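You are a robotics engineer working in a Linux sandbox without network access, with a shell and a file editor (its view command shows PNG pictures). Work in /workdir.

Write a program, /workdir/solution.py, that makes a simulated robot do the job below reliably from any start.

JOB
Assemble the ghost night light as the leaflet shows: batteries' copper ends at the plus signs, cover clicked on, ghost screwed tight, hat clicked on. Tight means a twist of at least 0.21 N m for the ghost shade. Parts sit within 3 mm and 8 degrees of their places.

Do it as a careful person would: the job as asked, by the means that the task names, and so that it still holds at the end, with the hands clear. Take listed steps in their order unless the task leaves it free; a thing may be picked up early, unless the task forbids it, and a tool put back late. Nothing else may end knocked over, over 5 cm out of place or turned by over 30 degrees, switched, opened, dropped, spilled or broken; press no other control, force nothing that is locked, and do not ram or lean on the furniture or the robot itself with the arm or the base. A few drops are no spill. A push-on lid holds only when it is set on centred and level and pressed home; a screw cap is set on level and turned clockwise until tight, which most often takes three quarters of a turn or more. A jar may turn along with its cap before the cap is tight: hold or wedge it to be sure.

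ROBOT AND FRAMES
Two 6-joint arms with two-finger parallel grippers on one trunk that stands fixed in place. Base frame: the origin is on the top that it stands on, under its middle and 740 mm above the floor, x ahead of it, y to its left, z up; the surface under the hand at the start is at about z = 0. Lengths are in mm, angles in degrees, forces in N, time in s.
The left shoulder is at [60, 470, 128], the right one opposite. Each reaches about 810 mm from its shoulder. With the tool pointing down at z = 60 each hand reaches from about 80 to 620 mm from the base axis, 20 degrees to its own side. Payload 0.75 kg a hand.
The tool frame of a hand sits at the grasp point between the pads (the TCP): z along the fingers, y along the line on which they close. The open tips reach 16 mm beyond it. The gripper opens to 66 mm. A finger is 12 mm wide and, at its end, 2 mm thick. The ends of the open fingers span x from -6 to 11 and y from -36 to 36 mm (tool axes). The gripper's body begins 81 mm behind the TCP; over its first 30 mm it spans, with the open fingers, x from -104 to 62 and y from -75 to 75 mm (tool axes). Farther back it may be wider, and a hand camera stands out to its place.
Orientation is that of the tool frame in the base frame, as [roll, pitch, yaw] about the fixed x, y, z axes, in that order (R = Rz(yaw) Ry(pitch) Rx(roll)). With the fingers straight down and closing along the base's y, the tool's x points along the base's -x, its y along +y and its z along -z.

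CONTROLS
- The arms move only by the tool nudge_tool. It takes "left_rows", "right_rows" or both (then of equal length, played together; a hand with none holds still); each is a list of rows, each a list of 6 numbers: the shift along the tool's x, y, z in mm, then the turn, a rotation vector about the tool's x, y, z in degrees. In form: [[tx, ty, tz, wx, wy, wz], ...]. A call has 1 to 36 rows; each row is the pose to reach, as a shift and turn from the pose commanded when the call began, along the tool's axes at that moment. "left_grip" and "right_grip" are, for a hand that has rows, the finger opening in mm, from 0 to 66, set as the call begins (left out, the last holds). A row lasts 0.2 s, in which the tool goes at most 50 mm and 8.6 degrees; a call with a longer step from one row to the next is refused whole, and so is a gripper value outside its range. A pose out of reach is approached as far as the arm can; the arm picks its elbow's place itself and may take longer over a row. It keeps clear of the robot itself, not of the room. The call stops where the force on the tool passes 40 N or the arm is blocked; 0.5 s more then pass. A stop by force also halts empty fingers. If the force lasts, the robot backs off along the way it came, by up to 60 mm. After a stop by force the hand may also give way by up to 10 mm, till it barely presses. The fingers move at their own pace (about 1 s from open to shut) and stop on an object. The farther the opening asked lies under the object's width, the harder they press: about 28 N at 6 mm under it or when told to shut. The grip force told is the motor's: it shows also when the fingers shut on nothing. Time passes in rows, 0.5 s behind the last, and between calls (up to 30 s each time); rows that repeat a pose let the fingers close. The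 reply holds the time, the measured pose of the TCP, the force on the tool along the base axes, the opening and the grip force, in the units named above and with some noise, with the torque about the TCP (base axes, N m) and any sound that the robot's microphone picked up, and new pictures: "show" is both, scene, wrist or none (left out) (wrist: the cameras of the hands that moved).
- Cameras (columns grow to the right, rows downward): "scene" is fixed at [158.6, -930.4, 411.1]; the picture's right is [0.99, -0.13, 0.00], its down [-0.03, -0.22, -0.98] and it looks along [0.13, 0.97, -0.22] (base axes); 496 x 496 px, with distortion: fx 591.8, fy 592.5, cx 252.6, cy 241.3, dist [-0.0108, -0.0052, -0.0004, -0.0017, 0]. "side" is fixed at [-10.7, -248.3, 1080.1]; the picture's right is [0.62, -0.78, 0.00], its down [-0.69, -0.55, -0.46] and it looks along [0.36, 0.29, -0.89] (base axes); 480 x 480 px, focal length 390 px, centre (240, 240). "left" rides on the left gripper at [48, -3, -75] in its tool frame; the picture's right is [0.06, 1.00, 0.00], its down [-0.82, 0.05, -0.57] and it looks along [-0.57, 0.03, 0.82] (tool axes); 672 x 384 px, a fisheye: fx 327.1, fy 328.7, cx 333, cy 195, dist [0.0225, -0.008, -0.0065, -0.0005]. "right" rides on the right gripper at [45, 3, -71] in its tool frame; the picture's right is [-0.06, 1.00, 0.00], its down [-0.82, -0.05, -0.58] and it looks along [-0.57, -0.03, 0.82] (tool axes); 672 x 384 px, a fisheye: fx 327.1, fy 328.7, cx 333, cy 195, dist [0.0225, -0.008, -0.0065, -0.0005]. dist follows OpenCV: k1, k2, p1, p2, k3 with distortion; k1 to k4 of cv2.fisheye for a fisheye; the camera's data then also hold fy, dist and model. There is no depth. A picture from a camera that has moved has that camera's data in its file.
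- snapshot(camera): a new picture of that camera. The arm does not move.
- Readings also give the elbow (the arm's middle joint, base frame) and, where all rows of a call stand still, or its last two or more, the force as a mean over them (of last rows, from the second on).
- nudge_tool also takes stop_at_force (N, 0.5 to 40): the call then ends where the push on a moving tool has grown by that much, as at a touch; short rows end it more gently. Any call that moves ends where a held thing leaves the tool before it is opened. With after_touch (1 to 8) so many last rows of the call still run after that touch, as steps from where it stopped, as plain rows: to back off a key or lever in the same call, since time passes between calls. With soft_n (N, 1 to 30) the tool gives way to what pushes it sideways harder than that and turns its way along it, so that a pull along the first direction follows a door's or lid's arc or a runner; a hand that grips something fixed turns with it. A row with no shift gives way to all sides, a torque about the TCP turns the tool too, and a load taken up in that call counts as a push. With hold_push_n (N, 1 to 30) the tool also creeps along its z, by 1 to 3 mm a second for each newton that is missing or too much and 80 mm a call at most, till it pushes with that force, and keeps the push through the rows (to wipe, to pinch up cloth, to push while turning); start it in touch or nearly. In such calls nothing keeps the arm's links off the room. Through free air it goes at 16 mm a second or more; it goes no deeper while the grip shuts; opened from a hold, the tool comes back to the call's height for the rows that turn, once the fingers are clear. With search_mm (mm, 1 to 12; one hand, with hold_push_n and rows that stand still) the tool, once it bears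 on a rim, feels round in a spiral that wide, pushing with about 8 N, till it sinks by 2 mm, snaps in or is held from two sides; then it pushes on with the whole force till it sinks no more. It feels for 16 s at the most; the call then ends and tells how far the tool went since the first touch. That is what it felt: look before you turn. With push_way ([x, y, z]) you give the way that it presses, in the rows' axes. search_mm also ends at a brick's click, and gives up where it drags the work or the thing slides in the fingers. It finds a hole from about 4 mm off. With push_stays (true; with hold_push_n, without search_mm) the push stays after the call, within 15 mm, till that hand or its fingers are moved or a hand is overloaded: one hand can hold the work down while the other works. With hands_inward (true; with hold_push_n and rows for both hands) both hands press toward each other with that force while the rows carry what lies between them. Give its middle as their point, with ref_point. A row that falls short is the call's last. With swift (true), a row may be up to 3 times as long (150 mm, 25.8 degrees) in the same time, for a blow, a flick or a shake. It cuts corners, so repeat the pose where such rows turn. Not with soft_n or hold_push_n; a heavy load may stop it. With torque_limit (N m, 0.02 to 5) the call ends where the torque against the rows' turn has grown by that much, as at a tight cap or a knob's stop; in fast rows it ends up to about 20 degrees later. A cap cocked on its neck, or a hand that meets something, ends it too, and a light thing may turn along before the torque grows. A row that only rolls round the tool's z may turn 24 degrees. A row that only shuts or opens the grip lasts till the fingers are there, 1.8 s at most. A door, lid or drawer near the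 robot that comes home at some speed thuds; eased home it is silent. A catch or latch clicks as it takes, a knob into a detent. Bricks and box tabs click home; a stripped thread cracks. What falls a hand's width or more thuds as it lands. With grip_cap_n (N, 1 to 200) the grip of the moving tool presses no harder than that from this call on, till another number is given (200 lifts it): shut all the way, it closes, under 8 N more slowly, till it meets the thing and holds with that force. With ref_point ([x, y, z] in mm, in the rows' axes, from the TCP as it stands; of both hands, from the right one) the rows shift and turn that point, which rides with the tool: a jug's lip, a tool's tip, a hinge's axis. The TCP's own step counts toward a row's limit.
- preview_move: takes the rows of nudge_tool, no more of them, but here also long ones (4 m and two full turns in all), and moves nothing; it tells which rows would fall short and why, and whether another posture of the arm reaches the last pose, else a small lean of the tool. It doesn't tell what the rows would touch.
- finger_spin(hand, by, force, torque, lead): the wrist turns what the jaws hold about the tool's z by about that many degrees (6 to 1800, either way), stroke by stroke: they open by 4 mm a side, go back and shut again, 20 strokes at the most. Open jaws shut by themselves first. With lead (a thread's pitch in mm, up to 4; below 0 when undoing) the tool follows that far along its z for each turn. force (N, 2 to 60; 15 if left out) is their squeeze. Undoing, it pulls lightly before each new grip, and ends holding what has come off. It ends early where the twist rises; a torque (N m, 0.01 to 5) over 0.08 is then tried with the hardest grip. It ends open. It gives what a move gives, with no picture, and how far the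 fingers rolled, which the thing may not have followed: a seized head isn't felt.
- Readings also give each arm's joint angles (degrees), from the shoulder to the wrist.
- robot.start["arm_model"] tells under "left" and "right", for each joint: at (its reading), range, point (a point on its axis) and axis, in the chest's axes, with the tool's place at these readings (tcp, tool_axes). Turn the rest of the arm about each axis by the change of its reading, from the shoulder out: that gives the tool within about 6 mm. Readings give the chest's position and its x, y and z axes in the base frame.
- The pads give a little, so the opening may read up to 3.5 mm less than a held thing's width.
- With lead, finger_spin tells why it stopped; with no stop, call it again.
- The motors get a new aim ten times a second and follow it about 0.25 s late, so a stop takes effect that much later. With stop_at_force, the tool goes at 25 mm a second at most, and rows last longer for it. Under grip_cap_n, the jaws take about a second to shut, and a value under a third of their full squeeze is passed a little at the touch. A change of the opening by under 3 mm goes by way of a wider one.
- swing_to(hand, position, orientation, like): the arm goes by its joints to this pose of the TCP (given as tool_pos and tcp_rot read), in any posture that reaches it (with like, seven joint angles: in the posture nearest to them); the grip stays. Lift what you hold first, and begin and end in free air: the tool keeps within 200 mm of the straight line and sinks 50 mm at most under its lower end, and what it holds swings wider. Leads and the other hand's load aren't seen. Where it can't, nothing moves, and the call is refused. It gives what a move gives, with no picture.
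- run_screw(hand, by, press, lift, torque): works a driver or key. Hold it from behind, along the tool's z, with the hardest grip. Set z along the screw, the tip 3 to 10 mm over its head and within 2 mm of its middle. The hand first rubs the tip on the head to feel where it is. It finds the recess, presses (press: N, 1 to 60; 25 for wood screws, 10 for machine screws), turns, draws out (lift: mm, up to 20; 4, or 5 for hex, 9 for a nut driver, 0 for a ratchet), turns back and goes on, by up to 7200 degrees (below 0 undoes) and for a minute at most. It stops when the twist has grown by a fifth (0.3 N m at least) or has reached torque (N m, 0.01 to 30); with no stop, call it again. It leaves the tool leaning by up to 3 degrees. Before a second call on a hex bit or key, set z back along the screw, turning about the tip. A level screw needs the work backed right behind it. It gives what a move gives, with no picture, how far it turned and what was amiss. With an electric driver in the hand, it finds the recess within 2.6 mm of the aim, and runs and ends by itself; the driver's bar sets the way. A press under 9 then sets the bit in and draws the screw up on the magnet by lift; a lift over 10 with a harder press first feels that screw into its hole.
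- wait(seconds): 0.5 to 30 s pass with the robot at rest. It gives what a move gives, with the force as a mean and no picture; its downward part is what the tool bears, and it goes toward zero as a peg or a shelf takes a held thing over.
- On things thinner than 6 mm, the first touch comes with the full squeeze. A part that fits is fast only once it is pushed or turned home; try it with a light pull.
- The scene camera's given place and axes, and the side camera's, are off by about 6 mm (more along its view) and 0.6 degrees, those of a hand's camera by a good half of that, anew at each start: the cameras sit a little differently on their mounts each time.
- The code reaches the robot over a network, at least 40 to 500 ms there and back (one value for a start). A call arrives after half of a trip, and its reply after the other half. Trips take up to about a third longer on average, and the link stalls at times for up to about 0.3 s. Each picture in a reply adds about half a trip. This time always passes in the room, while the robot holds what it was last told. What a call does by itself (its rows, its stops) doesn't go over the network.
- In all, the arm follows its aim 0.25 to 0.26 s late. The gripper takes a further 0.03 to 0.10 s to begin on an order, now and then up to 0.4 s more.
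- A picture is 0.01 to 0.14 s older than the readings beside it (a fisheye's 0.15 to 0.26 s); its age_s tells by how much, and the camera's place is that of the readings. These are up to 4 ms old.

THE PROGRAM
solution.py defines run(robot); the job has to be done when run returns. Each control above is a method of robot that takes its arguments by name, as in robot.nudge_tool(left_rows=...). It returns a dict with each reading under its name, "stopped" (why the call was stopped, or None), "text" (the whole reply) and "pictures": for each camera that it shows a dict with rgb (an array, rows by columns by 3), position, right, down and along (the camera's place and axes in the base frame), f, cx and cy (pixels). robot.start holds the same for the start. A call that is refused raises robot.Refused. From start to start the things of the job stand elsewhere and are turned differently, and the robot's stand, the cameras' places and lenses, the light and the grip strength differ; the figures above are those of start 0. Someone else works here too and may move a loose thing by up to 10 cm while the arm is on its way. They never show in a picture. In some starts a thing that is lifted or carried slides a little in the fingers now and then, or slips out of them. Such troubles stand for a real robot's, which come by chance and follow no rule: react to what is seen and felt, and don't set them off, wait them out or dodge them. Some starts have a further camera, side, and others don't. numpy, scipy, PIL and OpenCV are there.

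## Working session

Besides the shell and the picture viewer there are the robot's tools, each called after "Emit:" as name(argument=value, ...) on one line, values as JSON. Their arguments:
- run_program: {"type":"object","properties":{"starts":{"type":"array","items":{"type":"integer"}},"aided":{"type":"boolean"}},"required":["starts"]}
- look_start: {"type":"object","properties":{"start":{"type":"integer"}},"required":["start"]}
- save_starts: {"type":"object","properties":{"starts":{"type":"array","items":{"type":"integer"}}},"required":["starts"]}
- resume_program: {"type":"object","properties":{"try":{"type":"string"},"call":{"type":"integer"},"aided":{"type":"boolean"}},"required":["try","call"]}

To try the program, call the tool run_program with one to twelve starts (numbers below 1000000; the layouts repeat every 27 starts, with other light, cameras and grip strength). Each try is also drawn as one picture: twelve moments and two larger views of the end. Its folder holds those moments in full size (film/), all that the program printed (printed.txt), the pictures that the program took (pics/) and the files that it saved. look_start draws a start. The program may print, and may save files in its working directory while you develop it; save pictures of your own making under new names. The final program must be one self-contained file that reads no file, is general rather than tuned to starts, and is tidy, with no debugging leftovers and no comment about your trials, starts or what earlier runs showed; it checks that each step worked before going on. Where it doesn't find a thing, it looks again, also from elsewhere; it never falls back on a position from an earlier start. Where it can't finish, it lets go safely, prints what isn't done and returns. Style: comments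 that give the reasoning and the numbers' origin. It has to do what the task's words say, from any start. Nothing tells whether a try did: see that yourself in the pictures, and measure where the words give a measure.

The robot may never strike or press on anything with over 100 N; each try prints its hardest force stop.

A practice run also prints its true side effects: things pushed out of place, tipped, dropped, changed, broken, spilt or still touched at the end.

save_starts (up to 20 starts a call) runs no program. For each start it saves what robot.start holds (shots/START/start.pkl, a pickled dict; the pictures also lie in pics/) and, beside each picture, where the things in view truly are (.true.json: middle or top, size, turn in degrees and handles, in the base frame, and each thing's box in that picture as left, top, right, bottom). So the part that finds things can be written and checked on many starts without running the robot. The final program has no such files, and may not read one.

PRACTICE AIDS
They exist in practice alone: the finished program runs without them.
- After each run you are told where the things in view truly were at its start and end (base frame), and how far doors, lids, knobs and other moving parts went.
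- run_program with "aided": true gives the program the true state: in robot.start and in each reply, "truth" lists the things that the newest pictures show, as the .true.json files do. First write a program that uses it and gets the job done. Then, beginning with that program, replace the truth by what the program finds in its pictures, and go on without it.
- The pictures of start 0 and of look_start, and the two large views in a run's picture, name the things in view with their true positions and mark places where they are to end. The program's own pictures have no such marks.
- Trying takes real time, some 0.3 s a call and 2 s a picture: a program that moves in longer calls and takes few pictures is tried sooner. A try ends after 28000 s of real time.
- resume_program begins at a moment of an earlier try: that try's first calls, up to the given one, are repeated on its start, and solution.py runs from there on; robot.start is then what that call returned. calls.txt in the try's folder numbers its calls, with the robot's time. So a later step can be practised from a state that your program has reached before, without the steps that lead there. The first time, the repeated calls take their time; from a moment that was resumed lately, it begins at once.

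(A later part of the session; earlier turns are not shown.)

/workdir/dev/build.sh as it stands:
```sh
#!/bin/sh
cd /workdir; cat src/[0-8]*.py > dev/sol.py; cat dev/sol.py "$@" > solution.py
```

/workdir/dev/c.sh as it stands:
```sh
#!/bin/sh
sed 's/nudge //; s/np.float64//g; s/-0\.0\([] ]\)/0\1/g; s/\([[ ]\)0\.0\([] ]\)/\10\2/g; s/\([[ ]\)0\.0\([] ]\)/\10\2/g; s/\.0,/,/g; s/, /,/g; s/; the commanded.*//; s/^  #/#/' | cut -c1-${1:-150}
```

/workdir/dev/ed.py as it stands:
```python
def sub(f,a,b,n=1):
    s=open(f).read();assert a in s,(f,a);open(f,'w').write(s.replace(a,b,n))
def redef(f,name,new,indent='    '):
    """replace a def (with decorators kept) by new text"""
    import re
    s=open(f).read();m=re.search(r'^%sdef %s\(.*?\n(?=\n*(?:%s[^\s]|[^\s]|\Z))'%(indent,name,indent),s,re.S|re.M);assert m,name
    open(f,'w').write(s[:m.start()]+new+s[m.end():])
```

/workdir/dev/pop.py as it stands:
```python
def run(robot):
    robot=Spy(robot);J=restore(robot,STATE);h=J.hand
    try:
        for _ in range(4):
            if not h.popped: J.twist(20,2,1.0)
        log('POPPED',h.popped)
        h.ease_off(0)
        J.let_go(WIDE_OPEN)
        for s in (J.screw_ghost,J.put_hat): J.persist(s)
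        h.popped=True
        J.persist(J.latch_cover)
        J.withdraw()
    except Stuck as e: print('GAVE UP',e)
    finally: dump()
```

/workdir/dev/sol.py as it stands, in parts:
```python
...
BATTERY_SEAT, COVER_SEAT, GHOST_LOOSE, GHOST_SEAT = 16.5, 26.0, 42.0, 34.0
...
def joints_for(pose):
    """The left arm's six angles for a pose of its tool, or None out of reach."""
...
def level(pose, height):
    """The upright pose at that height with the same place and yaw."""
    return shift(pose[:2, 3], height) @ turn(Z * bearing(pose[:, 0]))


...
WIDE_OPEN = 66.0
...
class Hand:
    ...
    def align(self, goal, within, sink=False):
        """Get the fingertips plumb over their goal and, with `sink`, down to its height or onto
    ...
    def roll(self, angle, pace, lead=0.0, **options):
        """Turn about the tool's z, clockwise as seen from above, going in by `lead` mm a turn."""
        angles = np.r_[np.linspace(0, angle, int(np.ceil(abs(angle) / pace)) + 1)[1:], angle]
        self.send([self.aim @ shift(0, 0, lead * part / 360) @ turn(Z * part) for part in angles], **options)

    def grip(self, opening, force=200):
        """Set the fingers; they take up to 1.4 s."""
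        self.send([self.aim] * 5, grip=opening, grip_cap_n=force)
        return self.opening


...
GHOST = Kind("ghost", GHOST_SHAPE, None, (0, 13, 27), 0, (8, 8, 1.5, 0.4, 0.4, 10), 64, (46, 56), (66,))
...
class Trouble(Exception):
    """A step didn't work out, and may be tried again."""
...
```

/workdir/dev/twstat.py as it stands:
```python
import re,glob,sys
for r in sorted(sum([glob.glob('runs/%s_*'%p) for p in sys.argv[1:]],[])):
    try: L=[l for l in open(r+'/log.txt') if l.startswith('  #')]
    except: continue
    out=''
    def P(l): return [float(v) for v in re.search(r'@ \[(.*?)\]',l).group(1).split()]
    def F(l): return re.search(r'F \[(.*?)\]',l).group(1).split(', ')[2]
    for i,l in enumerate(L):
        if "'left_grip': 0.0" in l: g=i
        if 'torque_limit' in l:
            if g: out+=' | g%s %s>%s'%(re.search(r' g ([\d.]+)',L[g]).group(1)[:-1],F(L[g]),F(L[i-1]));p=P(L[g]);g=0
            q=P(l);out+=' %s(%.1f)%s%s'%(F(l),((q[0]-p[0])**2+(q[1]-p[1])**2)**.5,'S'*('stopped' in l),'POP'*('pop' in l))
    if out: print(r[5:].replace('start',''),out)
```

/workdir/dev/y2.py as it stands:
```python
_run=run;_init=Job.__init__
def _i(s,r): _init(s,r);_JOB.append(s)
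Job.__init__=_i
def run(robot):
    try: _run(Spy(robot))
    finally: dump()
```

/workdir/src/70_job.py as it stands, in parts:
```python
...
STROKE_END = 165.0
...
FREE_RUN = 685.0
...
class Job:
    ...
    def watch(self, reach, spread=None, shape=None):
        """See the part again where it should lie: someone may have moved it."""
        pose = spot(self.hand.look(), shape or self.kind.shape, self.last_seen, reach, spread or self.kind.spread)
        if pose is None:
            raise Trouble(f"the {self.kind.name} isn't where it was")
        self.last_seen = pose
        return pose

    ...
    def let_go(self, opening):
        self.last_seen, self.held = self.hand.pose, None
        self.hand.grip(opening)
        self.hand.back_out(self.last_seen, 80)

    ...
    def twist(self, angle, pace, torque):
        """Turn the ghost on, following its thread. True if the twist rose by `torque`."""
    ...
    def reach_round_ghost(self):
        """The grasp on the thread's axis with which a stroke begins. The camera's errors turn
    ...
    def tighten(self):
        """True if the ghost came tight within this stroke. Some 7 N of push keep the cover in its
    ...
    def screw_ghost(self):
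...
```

```bash
cd /workdir && head -75 runs/043*/log.txt | dev/c.sh | cut -c1-170; cat runs/043*/printed.txt
```

```text
#1 t312 wait  {'seconds': 0.5} @ [314.6 181.9 93.6] F [3,-4,9] M [34,24,-4] g 52.90  
#3 t315 [0 0 0.2 0 0 20.0] {'torque_limit': 1.0} @ [312.5 180.1 93.4] F [-5,0,1] M [-19,-19,53] g 52.40  {'heard': 'pop'}
#4 t316 [0 0 0 0 0 -2.4]  @ [312.5 179.9 93.3] F [3,-4,9] M [22,58,-4] g 52.10  
twist False (20,2,1.0) True 730.88 [([311,183,36.0],-91,0),([311,183,82.0],-107,0)]
POPPED True
#5 t317 [-0.1 0 -1.8 0 0 0]  @ [312.5 180.0 93.3] F [0,-1,4] M [-15,24,2] g 52.10  
#6 t319 [0 0 0 0 0 0] {'grip_cap_n': 200,'left_grip': 66.0} @ [314.5 182.5 93.3] F [1,-2,2] M [16,26,2] g 65.90  
#7 t320 [2.9 0.8 -4.1 0.1 0.3 0]  @ [312.1 182.5 93.7] F [-4,4,-2] M [11,6,-2] g 65.90  
#8 t321 [1.9 -1.5 -4.0 0.4 0.6 0.1]  @ [311.7 180.5 94.7] F [-4,3,-5] M [3,-10,-3] g 65.90  
#9 t322 [0 -1.1 -4.0 0.3 0 0.1]  @ [312.9 179.7 97.8] F [-3,2,-6] M [-14,-23,-2] g 65.90  
#10 t323 [-0.3 0.3 -4.0 -0.1 -0.1 0]  @ [311.9 180.6 98.7] F [0,1,-8] M [-26,-18,6] g 65.90  
#11 t324 [0 -1.0 -4.0 0.3 0 -0.3]  @ [312.9 179.7 101.9] F [2,-1,-9] M [-25,-16,1] g 65.90  
#12 t325 [-0.4 0.2 -4.0 -0.1 -0.1 -0.3]  @ [312.5 179.9 105.0] F [0,-1,-9] M [-26,-13,-2] g 65.90  
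#13 t327 [-1.5 -2.1 -68.2 0 0 0]  @ [314.2 179.2 173.2] F [2,0,-7] M [-24,-22,3] g 65.90  
#14 t330 [82.3 32.1 68.5 8.4 -35.8 22.1] {'left_grip': 0.0} @ [254.8 115.9 119.6] F [0,-2,5] M [25,12,17] g 0.00  
#15 t332 [5.6 2.0 44.6 -0.5 -0.3 0.7]  @ [271.1 129.8 80.1] F [-1,0,4] M [12,9,12] g 0.00  
#16 t334 [-0.6 1.7 20.2 0.1 0.1 0]  @ [280.1 139.4 65.9] F [0,-2,6] M [25,7,18] g 0.00  
#17 t335 [-4.3 0.4 3.4 0 0.2 0.2]  @ [284.0 143.9 60.7] F [1,-8,2] M [19,4,22] g 0.00  
#18 t336 [1.2 0 1.6 0 0 0]  @ [283.8 145.1 59.3] F [1,-6,2] M [20,7,21] g 0.00  
#19 t337 [1.2 0 1.6 0 0 0]  @ [283.9 144.9 58.4] F [-1,-8,6] M [25,10,21] g 0.00  {'heard': 'snap'}
#20 t338 [-2.5 -0.1 -3.1 0 0 0]  @ [283.9 145.4 58.6] F [0,1,-1] M [-27,1,-15] g 0.00  
#21 t338 [-2.2 -0.5 -3.1 0.1 0.1 0]  @ [283.7 146.4 59.0] F [0,0,-3] M [-27,-8,-18] g 0.00  
#22 t340 [-1.8 -1.3 -3.1 0.3 0.2 -0.1]  @ [283.4 147.1 60.9] F [-1,6,-5] M [-27,-5,-17] g 0.00  
#23 t340 [-1.6 -2.1 -3.1 0.5 0.3 -0.1]  @ [284.1 146.2 61.1] F [-1,0,-5] M [29,-11,11] g 0.00  
#24 t342 [-1.7 -1.0 -3.2 -0.1 0.2 -0.4]  @ [284.3 143.7 64.2] F [-2,2,-7] M [-22,-9,-22] g 0.00  
#25 t342 [-3.0 1.0 -3.2 -0.5 -0.2 -0.3]  @ [284.8 145.4 66.5] F [0,0,-8] M [-23,-3,-19] g 0.00  
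#26 t344 [-1.8 0.1 -3.2 0 0.2 0]  @ [284.7 145.5 69.5] F [-1,0,-8] M [-24,-7,-15] g 0.00  
#27 t344 [0.6 0 0.8 0 0 0]  @ [284.5 145.1 69.9] F [1,0,-6] M [-18,-8,-15] g 0.00  
#28 t346 [11.5 -0.3 -50.0 0.2 -0.8 -0.1]  @ [255.7 118.0 104.6] F [0,5,-6] M [-27,4,-20] g 0.00  
#29 t351 [-96.7 6.8 23.0 32.8 25.3 108.1] {'left_grip': 66.0} @ [316.6 182.1 156.6] F [4,-6,5] M [28,13,3] g 65.90  
spot 0 GHOST [0.2 0.7 0.5 0.1 0 9.5] z 34.40 m 0.80 s 1.00 
#31 t353 [1.0 -2.8 33.9 0.1 0.2 0.2]  @ [314.0 184.1 127.8] F [1,0,6] M [21,27,-2] g 65.90  
spot 1 GHOST [-0.1 -0.4 0.2 0.1 -0.1 0.3] z 34.59 m 0.70 s 1.00 
#33 t355 [-2.1 -1.5 28.3 0.2 0.7 0.3]  @ [314.6 182.9 99.8] F [0,-1,6] M [19,22,2] g 65.90  
spot 2 GHOST [0.1 0.1 0.2 -0.4 -0.1 -0.3] z 34.76 m 0.69 s 1.00 
#35 t358 [0 0 0 0 0 -180.0]  @ [314.5 182.8 97.0] F [-1,0,5] M [6,14,2] g 65.90  
spot 3 GHOST [0.2 -0.3 0.3 0.4 0.4 -0.2] z 35.09 m 0.59 s 1.00 
#37 t359 [0.1 0.9 0 -0.2 0 0.1]  @ [314.3 182.8 96.8] F [0,1,4] M [5,15,2] g 65.90  
#38 t360 [0.1 -0.9 0 0.3 0 0.3]  @ [314.3 182.8 96.7] F [-4,4,2] M [-5,6,5] g 65.90  
#39 t361 [0.1 -0.9 0 0.3 0 0]  @ [314.3 182.8 96.6] F [-3,3,1] M [-7,5,6] g 65.90  
#40 t362 [0.1 -0.9 0 0.3 0 0]  @ [314.9 183.2 96.6] F [-5,5,1] M [-4,4,5] g 65.90  
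#41 t364 [0 0 0 0 0 0] {'grip_cap_n': 200,'left_grip': 0.0} @ [314.0 182.7 96.3] F [-8,6,2] M [-17,-27,4] g 51.80  
#42 t365 [0.1 0.1 2.0 0 0 0]  @ [314.0 182.6 96.3] F [-6,1,7] M [25,7,8] g 51.80  
#43 t366 [0.1 0.1 2.0 0 0 0]  @ [314.0 182.6 96.3] F [-3,1,9] M [34,7,8] g 51.80  
#44 t367 [0.1 0.1 2.0 0 0 0]  @ [314.2 182.0 96.0] F [-2,0,16] M [43,23,14] g 51.80  
#45 t368 [0 0 0.5 0 0 43.0] {'torque_limit': 0.265} @ [314.1 182.0 95.9] F [-1,1,2] M [-21,-25,2] g 52.10 stopped in row 4 (left hand): the torque gre
#46 t370 [-1.3 -0.9 9.1 0.3 -0.9 -0.1]  @ [314.1 181.8 95.9] F [-1,-2,15] M [14,76,4] g 52.10  
twist True (43,1.25,0.265) True 730.90 [([312,182,36.0],-91,0),([312,182,82.0],-106,0)]
#47 t370 [-0.2 -0.3 -4.8 0 0 0]  @ [314.1 181.8 95.9] F [0,1,7] M [-40,26,-5] g 51.80  
#48 t372 [0 0 0 0 0 0] {'grip_cap_n': 200,'left_grip': 66.0} @ [315.3 182.9 95.8] F [1,0,2] M [-10,-4,-1] g 65.90  
#49 t374 [0.5 1.3 -4.0 -0.4 0.2 -0.2]  @ [313.5 183.3 95.7] F [-3,4,-2] M [-19,-23,-11] g 65.90  
#50 t374 [1.5 -0.2 -4.0 0 0.5 0]  @ [313.9 183.4 98.5] F [-4,8,-3] M [-9,-17,-7] g 65.90  
#51 t376 [1.5 0.1 -4.0 -0.1 0.5 0.1]  @ [313.7 180.7 101.2] F [-5,6,-4] M [-16,-24,-2] g 65.90  
#52 t376 [-1.0 -1.1 -4.0 0.3 -0.3 0]  @ [313.9 182.4 102.1] F [-2,3,-6] M [-30,-11,2] g 65.90  
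#53 t378 [0.5 -0.4 -4.0 0.1 0.2 0]  @ [314.3 181.8 104.4] F [-2,2,-7] M [-20,-19,-3] g 65.90  
#54 t378 [-0.2 -0.3 -4.0 0 0 0]  @ [314.2 182.2 106.7] F [0,0,-8] M [-23,-22,-3] g 65.90  
#55 t381 [-1.2 -3.6 -69.1 0 0 0]  @ [316.2 180.3 174.0] F [1,-1,-8] M [-20,-28,0] g 65.90  
TROUBLE in screw_ghost the ghost didn't come tight
#56 t385 [39.2 84.0 66.5 22.5 -29.9 65.0] {'left_grip': 0.0} @ [255.2 114.7 118.3] F [0,-4,5] M [25,-4,11] g 0.00  
#57 t387 [4.4 3.1 43.8 -0.6 -0.1 0.5]  @ [270.9 131.5 82.7] F [-1,-2,5] M [19,9,18] g 0.00  
#58 t388 [1.8 0.4 21.7 0.2 -0.1 0.5]  @ [280.3 138.9 63.9] F [-1,-2,6] M [25,-7,14] g 0.00  
#59 t389 [-4.4 0.9 3.5 -0.1 0.3 0.3]  @ [283.1 143.9 59.5] F [1,-7,2] M [16,5,20] g 0.00  
#60 t390 [1.2 0 1.6 0 0 0]  @ [283.1 143.9 58.8] F [1,-4,4] M [26,6,22] g 0.00  
#61 t391 [1.2 0 1.6 0 0 0]  @ [283.2 143.9 58.6] F [-1,-4,6] M [24,9,18] g 0.00  {'heard': 'snap'}
#62 t392 [-2.5 -0.1 -3.1 0 0 0]  @ [283.2 144.0 58.6] F [1,-6,2] M [-23,12,-3] g 0.00  
#63 t393 [-2.4 -0.1 -3.1 0 0 -0.1]  @ [283.3 145.5 59.1] F [1,-3,-1] M [-30,-3,-14] g 0.00  
#64 t394 [-1.6 -1.2 -3.1 0.3 0.3 -0.1]  @ [282.7 146.2 58.9] F [0,1,-5] M [-24,-11,-23] g 0.00  
#65 t395 [-1.6 -2.1 -3.1 0.5 0.3 -0.2]  @ [283.5 145.8 60.0] F [-1,2,-7] M [8,-9,0] g 0.00  
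#66 t396 [-1.4 -1.3 -3.2 0.3 0.3 -0.1]  @ [284.1 143.9 62.6] F [1,2,-8] M [-30,-6,-18] g 0.00  
#67 t397 [-2.1 0.5 -3.2 -0.3 0.1 -0.2]  @ [283.9 144.8 64.6] F [1,0,-8] M [-24,-9,-17] g 0.00  
#68 t398 [-1.7 -0.3 -3.2 -0.1 0.2 -0.2]  @ [283.4 143.3 67.5] F [0,0,-9] M [-23,-6,-21] g 0.00  
#69 t399 [-2.9 0.5 -3.2 -0.1 -0.1 0.1]  @ [283.1 143.8 72.0] F [1,0,-8] M [-26,-10,-18] g 0.00  
#70 t400 [2.1 0.1 2.7 0 0 0]  @ [283.2 143.5 72.3] F [2,-9,-5] M [25,-1,9] g 0.00  
#71 t402 [10.9 -0.5 -49.5 0.1 -1.1 -0.6]  @ [255.7 118.3 108.2] F [1,4,-5] M [-30,8,-12] g 0.00  
#72 t406 [-96.7 6.8 23.0 32.8 25.3 108.1] {'left_grip': 66.0} @ [314.6 182.5 154.6] F [6,-8,5] M [31,13,2] g 65.90  
GAVE UP the ghost didn't come tight
```

```bash
cd /workdir && grep -E "pop|^twist" runs/043*/log.txt | dev/c.sh | sed 's/(left hand): the torque//' | cut -c1-260 | head -24
```

```text
#3 t315 [0 0 0.2 0 0 20.0] {'torque_limit': 1.0} @ [312.5 180.1 93.4] F [-5,0,1] M [-19,-19,53] g 52.40  {'heard': 'pop'}
twist False (20,2,1.0) True 730.88 [([311,183,36.0],-91,0),([311,183,82.0],-107,0)]
#45 t368 [0 0 0.5 0 0 43.0] {'torque_limit': 0.265} @ [314.1 182.0 95.9] F [-1,1,2] M [-21,-25,2] g 52.10 stopped in row 4  gre
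twist True (43,1.25,0.265) True 730.90 [([312,182,36.0],-91,0),([312,182,82.0],-106,0)]
#88 t424 [0 0 0.5 0 0 43.0] {'torque_limit': 0.265} @ [314.6 181.2 96.6] F [-1,1,3] M [-18,-33,-5] g 51.80 stopped in row 4  gr
twist True (43,1.25,0.265) True 730.96 [([312,182,36.0],-90,0),([312,182,82.0],-106,0)]
#130 t478 [0 0 0.5 0 0 43.0] {'torque_limit': 0.265} @ [314.7 181.0 95.8] F [-1,3,-1] M [-40,0,-8] g 52.10 stopped in row 4  gr
twist True (43,1.25,0.265) True 731.28 [([312,182,36.0],-90,0),([312,182,82.0],-106,0)]
#173 t533 [0 0 0.5 0 0 43.0] {'torque_limit': 0.265} @ [314.4 182.0 96.5] F [-1,2,-1] M [-34,-11,-8] g 51.80 stopped in row 4  
twist True (43,1.25,0.265) True 731.26 [([312,182,36.0],-91,0),([312,182,82.0],-106,0)]
#218 t590 [0 0 0.5 0 0 43.0] {'torque_limit': 0.265} @ [314.7 181.2 96.1] F [-2,3,0] M [-38,-2,1] g 51.80 stopped in row 4  gre
twist True (43,1.25,0.265) True 731.65 [([312,182,36.0],-90,0),([312,182,82.0],-106,0)]
#261 t645 [0 0 0.5 0 0 43.0] {'torque_limit': 0.265} @ [314.7 181.7 96.3] F [-1,2,-1] M [-28,-11,-5] g 52.10 stopped in row 4  
twist True (43,1.25,0.265) True 731.54 [([312,183,36.0],-90,0),([312,183,82.0],-105,0)]
#307 t703 [0 0 0.5 0 0 43.0] {'torque_limit': 0.265} @ [315.1 180.9 95.3] F [0,1,1] M [-17,-40,-3] g 52.10 stopped in row 4  gr
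twist True (43,1.25,0.265) True 731.80 [([312,182,36.0],-90,0),([312,182,82.0],-105,0)]
#350 t759 [0 0 0.5 0 0 43.0] {'torque_limit': 0.265} @ [314.6 181.2 95.6] F [-1,3,0] M [-41,-1,-5] g 52.10 stopped in row 4  gr
twist True (43,1.25,0.265) True 731.93 [([312,182,36.0],-90,0),([312,182,82.0],-105,0)]
#391 t812 [0 0 0.5 0 0 43.0] {'torque_limit': 0.265} @ [314.6 181.9 94.5] F [0,0,2] M [-3,-30,-10] g 52.10 stopped in row 4  gr
twist True (43,1.25,0.265) True 732.08 [([312,182,36.0],-90,0),([312,182,82.0],-105,0)]
#435 t868 [0 0 0.5 0 0 43.0] {'torque_limit': 0.265} @ [314.9 181.5 95.8] F [0,0,1] M [-11,-40,-13] g 52.10 stopped in row 4  g
twist True (43,1.25,0.265) True 732.28 [([312,182,36.0],-90,0),([312,182,82.0],-105,0)]
```

```bash
cd /workdir && grep -E "pop" runs/043*/log.txt | sed -n 2,3p; cat dev/c.sh; ./py dev/twstat.py 040 | cut -c1-250
```

```text
  #45 t368 nudge [-0.0 0.0 0.5 -0.0 0.0 43.0] {'torque_limit': 0.265} @ [314.1 182.0 95.9] F [-1, 1, 2] M [-21, -25, 2] g 52.10 stopped in row 4 (left hand): the torque grew by the amount asked; the commanded pose is now the measured one {'heard': 'pop'}
  #88 t424 nudge [0.0 0.0 0.5 0.0 0.0 43.0] {'torque_limit': 0.265} @ [314.6 181.2 96.6] F [-1, 1, 3] M [-18, -33, -5] g 51.80 stopped in row 4 (left hand): the torque grew by the amount asked; the commanded pose is now the measured one {'heard': 'pop'}
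#!/bin/sh
sed 's/nudge //; s/np.float64//g; s/-0\.0\([] ]\)/0\1/g; s/\([[ ]\)0\.0\([] ]\)/\10\2/g; s/\([[ ]\)0\.0\([] ]\)/\10\2/g; s/\.0,/,/g; s/, /,/g; s/; the commanded.*//; s/^  #/#/' | cut -c1-${1:-150}
040_30  | g52.9 4>4 4(0.7) 4(0.4) | g53.2 -1>-1 3(1.7) 6(0.2) | g52.9 2>2 1(1.0) | g52.4 0>15 0(1.9)S
040_31  | g52.4 2>2 7(0.3) 3(0.2) | g53.2 4>4 2(1.4) 1(0.7) | g53.2 1>1 4(0.4) | g52.9 5>14 0(0.5)S
040_32  | g51.8 2>2 3(1.1) 3(0.4) | g51.2 2>2 1(1.6) 2(0.5) | g51.5 0>0 0(0.8) | g51.2 -1>13 0(0.8)S
040_33  | g52.2 2>2 5(0.4) 3(0.1) | g53.3 0>0 4(0.3) 0(0.5) | g53.3 2>2 1(0.8) | g52.5 2>17 0(1.1)S
040_34  | g51.5 5>5 1(1.4) 6(1.0) | g52.0 0>0 5(1.3) 3(1.5) | g52.9 0>0 -1(1.1) | g52.0 1>13 1(1.0)S
040_35  | g51.4 5>5 6(2.4) 1(1.9) | g51.8 0>0 7(1.5) 5(1.1) | g51.4 8>8 6(0.8) | g51.1 4>13 -1(0.3)S
040_36  | g50.6 2>2 2(1.8) 0(0.8) | g50.9 4>4 2(1.0) 4(0.8) | g51.6 5>5 0(0.8) | g51.1 2>16 -1(1.3)S
040_37  | g52.6 5>5 6(0.5) 3(0.8) | g51.7 1>1 3(0.9) 6(0.2) | g52.8 1>1 2(0.1) | g51.1 4>13 0(0.8)S
```

```bash
cd /workdir && cat > /tmp/e.py <<'EOF'
from ed import *
f='src/70_job.py'
redef(f,'screw_ghost','''    def screw_ghost(self):
        hand, bench, stops, tight = self.hand, self.bench, 0, False
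        grasp = self.reach_round_ghost()
        for _ in range(8):
            free = self.turned < FREE_RUN - 10 and stops < 2
            hand.align(grasp, 0.4)
            # In a light grip the ghost keeps its own axis; a firm one would lever the cover out of its snap.
            if not GHOST.widths[0] < hand.grip(0, 8 if free else 200) < GHOST.widths[1]:
                break
            if free:
                stops += self.twist(FREE_RUN - self.turned, 8, 0.15)
            else:
                tight = self.tighten()
            if tight or hand.popped:
                break
            hand.grip(WIDE_OPEN)
            hand.roll(joints_for(hand.aim)[5] - STROKE_END, 20)
        self.let_go(WIDE_OPEN)
        if not tight:
            raise Trouble("the ghost didn't come tight")
        self.last_seen = bench.base @ bench.fitted[-1][1]
        if self.turned < FREE_RUN and self.watch(15, (8, 8, 5, 2, 2, 10))[2, 3] > GHOST_SEAT + 3:
            raise Trouble("the ghost jams short of its seat")
        bench.fitted[-1] = GHOST, level(bench.fitted[-1][1], GHOST_SEAT)
        self.last_seen = None
''')
EOF
./py /tmp/e.py && dev/build.sh dev/trace.py dev/state.py dev/pop.py
```

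```text
(no output)
```

Emit:
resume_program(try="040_start31", call=223, aided=true)

```text
start 31: the program ran to its end; ended at 512 s after 157 calls; force stops 0; side effects: none; picture: runs/044_start31/film.png
truly, at the start (base frame, mm): green battery middle [170.0, 170.0, 7.0], turned 1.0 degrees; green battery middle [271.0, 264.0, 7.0], turned -121.0 degrees; bulb cover middle [341.0, 335.0, 11.0], turned -11.0 degrees; ghost shade middle [417.0, 6.0, 48.0], turned -117.0 degrees; witch hat middle [198.0, 44.0, 23.0], turned 160.0 degrees; square potion bottle middle [291.0, -92.0, 35.0], turned -115.0 degrees; round potion bottle middle [366.0, -132.0, 35.0], turned -70.0 degrees; six-sided potion bottle middle [211.0, -137.0, 35.0], turned -75.0 degrees; night light base middle [311.0, 183.0, 15.0], turned -90.0 degrees; oval potion bottle middle [211.0, -212.0, 35.0], turned -110.0 degrees; leaflet middle [610.0, 275.0, 133.0], turned -88.0 degrees; potion stand middle [316.0, -297.0, 10.0], turned -90.0 degrees; pumpkin stopper middle [211.0, -315.0, 26.0], turned -90.0 degrees; eyeball stopper middle [211.0, -360.0, 25.0], turned -90.0 degrees
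truly, at the end (base frame, mm): bulb cover middle [311.0, 183.0, 36.0], turned -90.0 degrees; ghost shade middle [311.0, 183.0, 82.0], turned -105.0 degrees; witch hat middle [311.0, 183.0, 146.0], turned -169.0 degrees; eyeball stopper middle [211.0, -360.0, 25.0], turned -90.0 degrees; pumpkin stopper middle [211.0, -315.0, 26.0], turned -90.0 degrees; potion stand middle [316.0, -297.0, 10.0], turned -90.0 degrees; leaflet middle [610.0, 275.0, 133.0], turned -88.0 degrees; night light base middle [311.0, 183.0, 15.0], turned -90.0 degrees; oval potion bottle middle [211.0, -212.0, 35.0], turned -110.0 degrees; leaflet middle [595.0, -297.0, 133.0], turned -90.0 degrees; round potion bottle middle [366.0, -132.0, 35.0], turned -70.0 degrees; six-sided potion bottle middle [211.0, -137.0, 35.0], turned -75.0 degrees; square potion bottle middle [291.0, -92.0, 35.0], turned -115.0 degrees
Not sure that the cover is clicked on: a pop was heard, and no snap since.
```

```bash
cd /workdir && grep -E "heard|^twist|TROUBLE|CHECKED|UNSEEN|left_grip': 0.0}" runs/044*/log.txt | sed -E 's/nudge \[[^]]*\]//; s/stopped in.*one/STOP/' | dev/c.sh 170 | head -40; cat runs/044*/printed.txt
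```

```text
#3 t315  {'torque_limit': 1.0} @ [312.5 180.1 93.4] F [-5,0,1] M [-19,-19,53] g 52.40  {'heard': 'pop'}
twist False (20,2,1.0) True 730.88 [([311,183,36.0],-91,0),([311,183,82.0],-107,0)]
#14 t330  {'left_grip': 0.0} @ [255.0 116.0 119.7] F [2,-2,6] M [25,0,17] g 0.00  
#21 t339   @ [284.2 144.2 58.3] F [-1,-3,9] M [26,12,22] g 0.00  {'heard': 'snap'}
#44 t367  {'grip_cap_n': 200,'left_grip': 0.0} @ [314.3 181.9 96.9] F [2,-4,7] M [21,28,8] g 51.80  
#47 t370  {'torque_limit': 0.265} @ [314.4 181.6 96.9] F [-1,1,2] M [-16,-38,-1] g 51.80 STOP {'heard': 'pop'}
twist True (43,1.25,0.265) True 730.88 [([312,182,36.0],-91,0),([312,182,82.0],-106,0)]
#58 t387  {'left_grip': 0.0} @ [255.1 114.4 119.7] F [0,-2,5] M [22,13,16] g 0.00  
#64 t394   @ [284.3 143.3 58.5] F [-1,-1,8] M [4,12,2] g 0.00  {'heard': 'snap'}
#83 t418  {'grip_cap_n': 200,'left_grip': 0.0} @ [199.5 41.6 20.6] F [0,0,6] M [3,-21,0] g 27.00  
#104 t442   @ [311.6 185.2 143.1] F [2,-2,8] M [22,22,2] g 27.00  {'heard': 'snap'}
CHECKED hat [([311,183,146.0],-169,0)]
#114 t456  {'left_grip': 0.0} @ [255.1 113.7 118.8] F [0,-2,5] M [29,0,7] g 0.00  
#135 t485  {'left_grip': 0.0} @ [371.1 246.3 106.4] F [2,-1,6] M [17,20,-15] g 0.00  
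Not sure that the cover is clicked on: a pop was heard, and no snap since.
```

```bash
cd /workdir && dev/build.sh dev/trace.py dev/y2.py
```

```text
(no output)
```

Emit:
run_program(starts=[38,39,40,41,42,43,44,45,46,47])

```text
start 38: the program ran to its end; ended at 502 s after 328 calls; force stops 0; side effects: none; picture: runs/045_start38/film.png
truly, at the start (base frame, mm): green battery middle [183.0, 328.0, 7.0], turned 144.0 degrees; green battery middle [381.0, 294.0, 7.0], turned 39.0 degrees; bulb cover middle [470.0, 205.0, 11.0], turned -173.0 degrees; ghost shade middle [222.0, 187.0, 48.0], turned 55.0 degrees; witch hat middle [305.0, 52.0, 23.0], turned 9.0 degrees; eyeball stopper middle [261.0, -359.0, 25.0], turned -90.0 degrees; potion stand middle [366.0, -297.0, 10.0], turned -90.0 degrees; pumpkin stopper middle [261.0, -315.0, 26.0], turned -90.0 degrees; leaflet middle [645.0, -297.0, 133.0], turned -90.0 degrees; oval potion bottle middle [261.0, -212.0, 35.0], turned -110.0 degrees; round potion bottle middle [416.0, -132.0, 35.0], turned -70.0 degrees; six-sided potion bottle middle [261.0, -137.0, 35.0], turned -75.0 degrees; square potion bottle middle [341.0, -92.0, 35.0], turned -115.0 degrees; night light base middle [361.0, 183.0, 15.0], turned -90.0 degrees
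truly, at the end (base frame, mm): green battery middle [375.0, 183.0, 17.0], turned -90.0 degrees; green battery middle [345.0, 183.0, 17.0], turned -91.0 degrees; bulb cover middle [360.0, 183.0, 36.0], turned -90.0 degrees; ghost shade middle [360.0, 183.0, 82.0], turned 80.0 degrees; witch hat middle [360.0, 183.0, 146.0], turned 24.0 degrees; eyeball stopper middle [261.0, -359.0, 25.0], turned -90.0 degrees; potion stand middle [366.0, -297.0, 10.0], turned -90.0 degrees; pumpkin stopper middle [261.0, -315.0, 26.0], turned -90.0 degrees; night light base middle [360.0, 183.0, 15.0], turned -90.0 degrees; leaflet middle [645.0, -297.0, 133.0], turned -90.0 degrees; oval potion bottle middle [261.0, -212.0, 35.0], turned -110.0 degrees; leaflet middle [636.0, 150.0, 133.0], turned -91.0 degrees; round potion bottle middle [416.0, -132.0, 35.0], turned -70.0 degrees; six-sided potion bottle middle [261.0, -137.0, 35.0], turned -75.0 degrees; square potion bottle middle [341.0, -92.0, 35.0], turned -115.0 degrees

start 39: the program ran to its end; ended at 600 s after 346 calls; force stops 0; side effects: none; picture: runs/045_start39/film.png
truly, at the start (base frame, mm): green battery middle [239.0, 31.0, 7.0], turned -166.0 degrees; green battery middle [246.0, 114.0, 7.0], turned -125.0 degrees; bulb cover middle [441.0, 382.0, 11.0], turned -129.0 degrees; ghost shade middle [512.0, 90.0, 48.0], turned 16.0 degrees; witch hat middle [410.0, 47.0, 23.0], turned 91.0 degrees; eyeball stopper middle [261.0, -359.0, 25.0], turned -90.0 degrees; night light base middle [361.0, 183.0, 15.0], turned -90.0 degrees; potion stand middle [366.0, -297.0, 10.0], turned -90.0 degrees; pumpkin stopper middle [261.0, -315.0, 26.0], turned -90.0 degrees; leaflet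 middle [645.0, -297.0, 133.0], turned -90.0 degrees; oval potion bottle middle [261.0, -212.0, 35.0], turned -110.0 degrees; round potion bottle middle [416.0, -132.0, 35.0], turned -70.0 degrees; leaflet middle [670.0, 212.0, 133.0], turned -88.0 degrees; six-sided potion bottle middle [261.0, -137.0, 35.0], turned -75.0 degrees; square potion bottle middle [341.0, -92.0, 35.0], turned -115.0 degrees
truly, at the end (base frame, mm): green battery middle [376.0, 184.0, 17.0], turned -90.0 degrees; green battery middle [345.0, 184.0, 17.0], turned -90.0 degrees; bulb cover middle [360.0, 184.0, 36.0], turned 90.0 degrees; ghost shade middle [360.0, 184.0, 82.0], turned 14.0 degrees; witch hat middle [360.0, 184.0, 146.0], turned 147.0 degrees; eyeball stopper middle [261.0, -359.0, 25.0], turned -90.0 degrees; potion stand middle [366.0, -297.0, 10.0], turned -90.0 degrees; pumpkin stopper middle [261.0, -315.0, 26.0], turned -90.0 degrees; night light base middle [360.0, 184.0, 15.0], turned -90.0 degrees; leaflet middle [645.0, -297.0, 133.0], turned -90.0 degrees; leaflet middle [670.0, 212.0, 133.0], turned -88.0 degrees; oval potion bottle middle [261.0, -212.0, 35.0], turned -110.0 degrees; round potion bottle middle [416.0, -132.0, 35.0], turned -70.0 degrees; six-sided potion bottle middle [261.0, -137.0, 35.0], turned -75.0 degrees; square potion bottle middle [341.0, -92.0, 35.0], turned -115.0 degrees

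start 40: the program ran to its end; ended at 418 s after 306 calls; force stops 0; side effects: none; picture: runs/045_start40/film.png
truly, at the start (base frame, mm): green battery middle [234.0, 242.0, 7.0], turned -179.0 degrees; green battery middle [228.0, 149.0, 7.0], turned -34.0 degrees; bulb cover middle [367.0, 335.0, 12.0], turned -113.0 degrees; ghost shade middle [316.0, -14.0, 48.0], turned -125.0 degrees; witch hat middle [215.0, 53.0, 23.0], turned -50.0 degrees; eyeball stopper middle [261.0, -359.0, 25.0], turned -90.0 degrees; potion stand middle [366.0, -297.0, 10.0], turned -90.0 degrees; pumpkin stopper middle [261.0, -315.0, 26.0], turned -90.0 degrees; leaflet middle [645.0, -297.0, 133.0], turned -90.0 degrees; oval potion bottle middle [261.0, -212.0, 35.0], turned -110.0 degrees; night light base middle [361.0, 183.0, 15.0], turned -90.0 degrees; round potion bottle middle [416.0, -132.0, 35.0], turned -70.0 degrees; leaflet middle [670.0, 292.0, 133.0], turned -87.0 degrees; six-sided potion bottle middle [261.0, -137.0, 35.0], turned -75.0 degrees; square potion bottle middle [341.0, -92.0, 35.0], turned -115.0 degrees
truly, at the end (base frame, mm): green battery middle [376.0, 183.0, 17.0], turned -90.0 degrees; green battery middle [346.0, 183.0, 17.0], turned -90.0 degrees; bulb cover middle [361.0, 183.0, 36.0], turned -91.0 degrees; ghost shade middle [361.0, 183.0, 82.0], turned -106.0 degrees; witch hat middle [361.0, 183.0, 146.0], turned -22.0 degrees; eyeball stopper middle [261.0, -359.0, 25.0], turned -90.0 degrees; potion stand middle [366.0, -297.0, 10.0], turned -90.0 degrees; pumpkin stopper middle [261.0, -315.0, 26.0], turned -90.0 degrees; night light base middle [361.0, 183.0, 15.0], turned -90.0 degrees; leaflet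 middle [670.0, 292.0, 133.0], turned -87.0 degrees; leaflet middle [645.0, -297.0, 133.0], turned -90.0 degrees; oval potion bottle middle [261.0, -212.0, 35.0], turned -110.0 degrees; round potion bottle middle [416.0, -132.0, 35.0], turned -70.0 degrees; six-sided potion bottle middle [261.0, -137.0, 35.0], turned -75.0 degrees; square potion bottle middle [341.0, -92.0, 35.0], turned -115.0 degrees

start 41: the program ran to its end; ended at 615 s after 351 calls; force stops 0; side effects: none; picture: runs/045_start41/film.png
truly, at the start (base frame, mm): green battery middle [102.0, 130.0, 7.0], turned -68.0 degrees; green battery middle [245.0, 84.0, 7.0], turned -170.0 degrees; bulb cover middle [364.0, 302.0, 11.0], turned 3.0 degrees; ghost shade middle [488.0, 237.0, 48.0], turned 94.0 degrees; witch hat middle [387.0, 77.0, 23.0], turned 159.0 degrees; eyeball stopper middle [261.0, -359.0, 25.0], turned -90.0 degrees; potion stand middle [366.0, -297.0, 10.0], turned -90.0 degrees; pumpkin stopper middle [261.0, -315.0, 26.0], turned -90.0 degrees; leaflet middle [645.0, -297.0, 133.0], turned -90.0 degrees; oval potion bottle middle [261.0, -212.0, 35.0], turned -110.0 degrees; night light base middle [361.0, 183.0, 15.0], turned -90.0 degrees; round potion bottle middle [416.0, -132.0, 35.0], turned -70.0 degrees; six-sided potion bottle middle [261.0, -137.0, 35.0], turned -75.0 degrees; square potion bottle middle [341.0, -92.0, 35.0], turned -115.0 degrees
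truly, at the end (base frame, mm): green battery middle [346.0, 183.0, 16.0], turned -90.0 degrees; green battery middle [376.0, 183.0, 17.0], turned -90.0 degrees; bulb cover middle [361.0, 183.0, 36.0], turned -90.0 degrees; ghost shade middle [361.0, 183.0, 82.0], turned -117.0 degrees; witch hat middle [361.0, 183.0, 146.0], turned -171.0 degrees; eyeball stopper middle [261.0, -359.0, 25.0], turned -90.0 degrees; potion stand middle [366.0, -297.0, 10.0], turned -90.0 degrees; pumpkin stopper middle [261.0, -315.0, 26.0], turned -90.0 degrees; night light base middle [361.0, 183.0, 15.0], turned -90.0 degrees; leaflet middle [645.0, -297.0, 133.0], turned -90.0 degrees; leaflet middle [667.0, 210.0, 133.0], turned -92.0 degrees; oval potion bottle middle [261.0, -212.0, 35.0], turned -110.0 degrees; round potion bottle middle [416.0, -132.0, 35.0], turned -70.0 degrees; six-sided potion bottle middle [261.0, -137.0, 35.0], turned -75.0 degrees; square potion bottle middle [341.0, -92.0, 35.0], turned -115.0 degrees

start 42: the program ran to its end; ended at 449 s after 268 calls; force stops 0; side effects: none; picture: runs/045_start42/film.png
truly, at the start (base frame, mm): green battery middle [205.0, 70.0, 7.0], turned 174.0 degrees; green battery middle [256.0, 225.0, 7.0], turned 103.0 degrees; bulb cover middle [387.0, 398.0, 11.0], turned -57.0 degrees; ghost shade middle [499.0, 80.0, 48.0], turned -98.0 degrees; witch hat middle [309.0, 35.0, 23.0], turned -162.0 degrees; square potion bottle middle [341.0, -92.0, 35.0], turned -115.0 degrees; six-sided potion bottle middle [261.0, -137.0, 35.0], turned -75.0 degrees; round potion bottle middle [416.0, -132.0, 35.0], turned -70.0 degrees; oval potion bottle middle [261.0, -212.0, 35.0], turned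 -110.0 degrees; night light base middle [361.0, 183.0, 15.0], turned -90.0 degrees; potion stand middle [366.0, -297.0, 10.0], turned -90.0 degrees; pumpkin stopper middle [261.0, -315.0, 26.0], turned -90.0 degrees; eyeball stopper middle [261.0, -360.0, 25.0], turned -90.0 degrees; leaflet middle [658.0, 193.0, 133.0], turned -92.0 degrees
truly, at the end (base frame, mm): green battery middle [376.0, 183.0, 16.0], turned -90.0 degrees; green battery middle [346.0, 183.0, 17.0], turned -90.0 degrees; bulb cover middle [361.0, 183.0, 36.0], turned -90.0 degrees; ghost shade middle [361.0, 183.0, 82.0], turned -96.0 degrees; witch hat middle [361.0, 183.0, 146.0], turned -148.0 degrees; eyeball stopper middle [261.0, -360.0, 25.0], turned -90.0 degrees; pumpkin stopper middle [261.0, -315.0, 26.0], turned -90.0 degrees; potion stand middle [366.0, -297.0, 10.0], turned -90.0 degrees; night light base middle [361.0, 183.0, 15.0], turned -90.0 degrees; oval potion bottle middle [261.0, -212.0, 35.0], turned -110.0 degrees; leaflet middle [658.0, 193.0, 133.0], turned -92.0 degrees; six-sided potion bottle middle [261.0, -137.0, 35.0], turned -75.0 degrees; round potion bottle middle [416.0, -132.0, 35.0], turned -70.0 degrees; leaflet middle [645.0, -297.0, 133.0], turned -90.0 degrees; square potion bottle middle [341.0, -92.0, 35.0], turned -115.0 degrees

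start 43: the program ran to its end; ended at 555 s after 307 calls; force stops 0; side effects: none; picture: runs/045_start43/film.png
truly, at the start (base frame, mm): green battery middle [129.0, 163.0, 7.0], turned 51.0 degrees; green battery middle [390.0, 308.0, 7.0], turned -27.0 degrees; bulb cover middle [310.0, 397.0, 11.0], turned 2.0 degrees; ghost shade middle [361.0, 73.0, 48.0], turned 150.0 degrees; witch hat middle [205.0, 127.0, 23.0], turned -71.0 degrees; square potion bottle middle [341.0, -92.0, 35.0], turned -115.0 degrees; six-sided potion bottle middle [261.0, -137.0, 35.0], turned -75.0 degrees; round potion bottle middle [416.0, -132.0, 35.0], turned -70.0 degrees; night light base middle [361.0, 183.0, 15.0], turned -90.0 degrees; oval potion bottle middle [261.0, -212.0, 35.0], turned -110.0 degrees; potion stand middle [366.0, -297.0, 10.0], turned -90.0 degrees; pumpkin stopper middle [261.0, -315.0, 26.0], turned -90.0 degrees; leaflet middle [633.0, 184.0, 133.0], turned -82.0 degrees; eyeball stopper middle [261.0, -360.0, 25.0], turned -90.0 degrees
truly, at the end (base frame, mm): green battery middle [346.0, 184.0, 17.0], turned -90.0 degrees; green battery middle [376.0, 183.0, 17.0], turned -90.0 degrees; bulb cover middle [361.0, 183.0, 36.0], turned -90.0 degrees; ghost shade middle [361.0, 183.0, 82.0], turned 175.0 degrees; witch hat middle [361.0, 183.0, 146.0], turned -41.0 degrees; eyeball stopper middle [261.0, -360.0, 25.0], turned -90.0 degrees; pumpkin stopper middle [261.0, -315.0, 26.0], turned -90.0 degrees; potion stand middle [366.0, -297.0, 10.0], turned -90.0 degrees; night light base middle [361.0, 183.0, 15.0], turned -90.0 degrees; oval potion bottle middle [261.0, -212.0, 35.0], turned -110.0 degrees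; leaflet middle [633.0, 184.0, 133.0], turned -82.0 degrees; six-sided potion bottle middle [261.0, -137.0, 35.0], turned -75.0 degrees; round potion bottle middle [416.0, -132.0, 35.0], turned -70.0 degrees; leaflet middle [645.0, -297.0, 133.0], turned -90.0 degrees; square potion bottle middle [341.0, -92.0, 35.0], turned -115.0 degrees

start 44: the program ran to its end; ended at 450 s after 343 calls; force stops 0; side effects: none; picture: runs/045_start44/film.png
truly, at the start (base frame, mm): green battery middle [197.0, 252.0, 7.0], turned -73.0 degrees; green battery middle [239.0, 146.0, 7.0], turned -12.0 degrees; bulb cover middle [389.0, 379.0, 11.0], turned 111.0 degrees; ghost shade middle [480.0, 178.0, 48.0], turned -52.0 degrees; witch hat middle [369.0, 75.0, 23.0], turned 98.0 degrees; eyeball stopper middle [261.0, -359.0, 25.0], turned -90.0 degrees; potion stand middle [366.0, -297.0, 10.0], turned -90.0 degrees; pumpkin stopper middle [261.0, -315.0, 26.0], turned -90.0 degrees; leaflet middle [645.0, -297.0, 133.0], turned -90.0 degrees; oval potion bottle middle [261.0, -212.0, 35.0], turned -110.0 degrees; night light base middle [361.0, 183.0, 15.0], turned -90.0 degrees; round potion bottle middle [416.0, -132.0, 35.0], turned -70.0 degrees; six-sided potion bottle middle [261.0, -137.0, 35.0], turned -75.0 degrees; square potion bottle middle [341.0, -92.0, 35.0], turned -115.0 degrees
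truly, at the end (base frame, mm): green battery middle [346.0, 183.0, 17.0], turned -90.0 degrees; green battery middle [376.0, 183.0, 17.0], turned -90.0 degrees; bulb cover middle [361.0, 183.0, 36.0], turned 90.0 degrees; ghost shade middle [361.0, 183.0, 82.0], turned 96.0 degrees; witch hat middle [361.0, 183.0, 146.0], turned -163.0 degrees; eyeball stopper middle [261.0, -359.0, 25.0], turned -90.0 degrees; potion stand middle [366.0, -297.0, 10.0], turned -90.0 degrees; pumpkin stopper middle [261.0, -315.0, 26.0], turned -90.0 degrees; night light base middle [361.0, 183.0, 15.0], turned -90.0 degrees; leaflet middle [645.0, -297.0, 133.0], turned -90.0 degrees; oval potion bottle middle [261.0, -212.0, 35.0], turned -110.0 degrees; leaflet middle [662.0, 185.0, 133.0], turned -88.0 degrees; round potion bottle middle [416.0, -132.0, 35.0], turned -70.0 degrees; six-sided potion bottle middle [261.0, -137.0, 35.0], turned -75.0 degrees; square potion bottle middle [341.0, -92.0, 35.0], turned -115.0 degrees

start 45: the program ran to its end; ended at 1216 s after 409 calls; force stops 4, the hardest at 40 N; side effects: none; picture: runs/045_start45/film.png
truly, at the start (base frame, mm): green battery middle [488.0, 315.0, 7.0], turned -58.0 degrees; green battery middle [344.0, 42.0, 7.0], turned -150.0 degrees; bulb cover middle [374.0, 355.0, 11.0], turned -104.0 degrees; ghost shade middle [483.0, 157.0, 48.0], turned 56.0 degrees; witch hat middle [265.0, -41.0, 23.0], turned 128.0 degrees; square potion bottle middle [341.0, -92.0, 35.0], turned -115.0 degrees; six-sided potion bottle middle [261.0, -137.0, 35.0], turned -75.0 degrees; round potion bottle middle [416.0, -132.0, 35.0], turned -70.0 degrees; oval potion bottle middle [261.0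, -212.0, 35.0], turned -110.0 degrees; night light base middle [361.0, 183.0, 15.0], turned -90.0 degrees; potion stand middle [366.0, -297.0, 10.0], turned -90.0 degrees; pumpkin stopper middle [261.0, -315.0, 26.0], turned -90.0 degrees; leaflet middle [668.0, 221.0, 133.0], turned -89.0 degrees; eyeball stopper middle [261.0, -360.0, 25.0], turned -90.0 degrees
truly, at the end (base frame, mm): green battery middle [346.0, 184.0, 17.0], turned -90.0 degrees; green battery middle [376.0, 184.0, 17.0], turned -90.0 degrees; bulb cover middle [360.0, 184.0, 36.0], turned -90.0 degrees; ghost shade middle [453.0, 550.0, 27.0], turned -4.0 degrees; witch hat middle [265.0, -41.0, 23.0], turned 128.0 degrees; eyeball stopper middle [261.0, -360.0, 25.0], turned -90.0 degrees; pumpkin stopper middle [261.0, -315.0, 26.0], turned -90.0 degrees; potion stand middle [366.0, -297.0, 10.0], turned -90.0 degrees; night light base middle [360.0, 184.0, 15.0], turned -90.0 degrees; oval potion bottle middle [261.0, -212.0, 35.0], turned -110.0 degrees; leaflet middle [668.0, 221.0, 133.0], turned -89.0 degrees; six-sided potion bottle middle [261.0, -137.0, 35.0], turned -75.0 degrees; round potion bottle middle [416.0, -132.0, 35.0], turned -70.0 degrees; leaflet middle [645.0, -297.0, 133.0], turned -90.0 degrees; square potion bottle middle [341.0, -92.0, 35.0], turned -115.0 degrees
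Can't finish: stopped in row 12 (left hand): the arm was blocked; the commanded pose is now the measured one. Not done: ghost set on, ghost screwed tight, hat clicked on, cover still latched.

start 46: the program ran to its end; ended at 404 s after 274 calls; force stops 0; side effects: none; picture: runs/045_start46/film.png
truly, at the start (base frame, mm): green battery middle [377.0, 304.0, 7.0], turned -54.0 degrees; green battery middle [492.0, 223.0, 7.0], turned -11.0 degrees; bulb cover middle [456.0, 431.0, 11.0], turned 127.0 degrees; ghost shade middle [375.0, 36.0, 48.0], turned 129.0 degrees; witch hat middle [149.0, 176.0, 23.0], turned -98.0 degrees; eyeball stopper middle [261.0, -359.0, 25.0], turned -90.0 degrees; potion stand middle [366.0, -297.0, 10.0], turned -90.0 degrees; pumpkin stopper middle [261.0, -315.0, 26.0], turned -90.0 degrees; leaflet middle [645.0, -297.0, 133.0], turned -90.0 degrees; oval potion bottle middle [261.0, -212.0, 35.0], turned -110.0 degrees; round potion bottle middle [416.0, -132.0, 35.0], turned -70.0 degrees; night light base middle [361.0, 183.0, 15.0], turned -90.0 degrees; six-sided potion bottle middle [261.0, -137.0, 35.0], turned -75.0 degrees; square potion bottle middle [341.0, -92.0, 35.0], turned -115.0 degrees
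truly, at the end (base frame, mm): green battery middle [376.0, 183.0, 17.0], turned -90.0 degrees; green battery middle [346.0, 183.0, 17.0], turned -90.0 degrees; bulb cover middle [360.0, 183.0, 36.0], turned -90.0 degrees; ghost shade middle [360.0, 183.0, 82.0], turned 146.0 degrees; witch hat middle [360.0, 183.0, 146.0], turned -67.0 degrees; eyeball stopper middle [261.0, -359.0, 25.0], turned -90.0 degrees; potion stand middle [366.0, -297.0, 10.0], turned -90.0 degrees; pumpkin stopper middle [261.0, -315.0, 26.0], turned -90.0 degrees; night light base middle [360.0, 183.0, 15.0], turned -90.0 degrees; leaflet middle [645.0, -297.0, 133.0], turned -90.0 degrees; leaflet middle [637.0, 181.0, 133.0], turned -90.0 degrees; oval potion bottle middle [261.0, -212.0, 35.0], turned -110.0 degrees; round potion bottle middle [416.0, -132.0, 35.0], turned -70.0 degrees; six-sided potion bottle middle [261.0, -137.0, 35.0], turned -75.0 degrees; square potion bottle middle [341.0, -92.0, 35.0], turned -115.0 degrees

start 47: the program ran to its end; ended at 641 s after 404 calls; force stops 0; side effects: none; picture: runs/045_start47/film.png
truly, at the start (base frame, mm): green battery middle [369.0, 316.0, 7.0], turned -146.0 degrees; green battery middle [180.0, 206.0, 7.0], turned 15.0 degrees; bulb cover middle [461.0, 322.0, 11.0], turned -88.0 degrees; ghost shade middle [431.0, -11.0, 48.0], turned 171.0 degrees; witch hat middle [278.0, 49.0, 23.0], turned -131.0 degrees; eyeball stopper middle [261.0, -359.0, 25.0], turned -90.0 degrees; potion stand middle [366.0, -297.0, 10.0], turned -90.0 degrees; pumpkin stopper middle [261.0, -315.0, 26.0], turned -90.0 degrees; leaflet middle [645.0, -297.0, 133.0], turned -90.0 degrees; oval potion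 bottle middle [261.0, -212.0, 35.0], turned -110.0 degrees; night light base middle [361.0, 183.0, 15.0], turned -90.0 degrees; round potion bottle middle [416.0, -132.0, 35.0], turned -70.0 degrees; leaflet middle [657.0, 206.0, 133.0], turned -95.0 degrees; six-sided potion bottle middle [261.0, -137.0, 35.0], turned -75.0 degrees; square potion bottle middle [341.0, -92.0, 35.0], turned -115.0 degrees
truly, at the end (base frame, mm): green battery middle [376.0, 183.0, 17.0], turned -91.0 degrees; green battery middle [346.0, 183.0, 16.0], turned -90.0 degrees; bulb cover middle [361.0, 183.0, 36.0], turned 90.0 degrees; ghost shade middle [361.0, 183.0, 82.0], turned -172.0 degrees; witch hat middle [361.0, 183.0, 146.0], turned -112.0 degrees; eyeball stopper middle [261.0, -359.0, 25.0], turned -90.0 degrees; potion stand middle [366.0, -297.0, 10.0], turned -90.0 degrees; pumpkin stopper middle [261.0, -315.0, 26.0], turned -90.0 degrees; night light base middle [361.0, 183.0, 15.0], turned -90.0 degrees; leaflet middle [645.0, -297.0, 133.0], turned -90.0 degrees; leaflet middle [657.0, 206.0, 133.0], turned -95.0 degrees; oval potion bottle middle [261.0, -212.0, 35.0], turned -110.0 degrees; round potion bottle middle [416.0, -132.0, 35.0], turned -70.0 degrees; six-sided potion bottle middle [261.0, -137.0, 35.0], turned -75.0 degrees; square potion bottle middle [341.0, -92.0, 35.0], turned -115.0 degrees
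```

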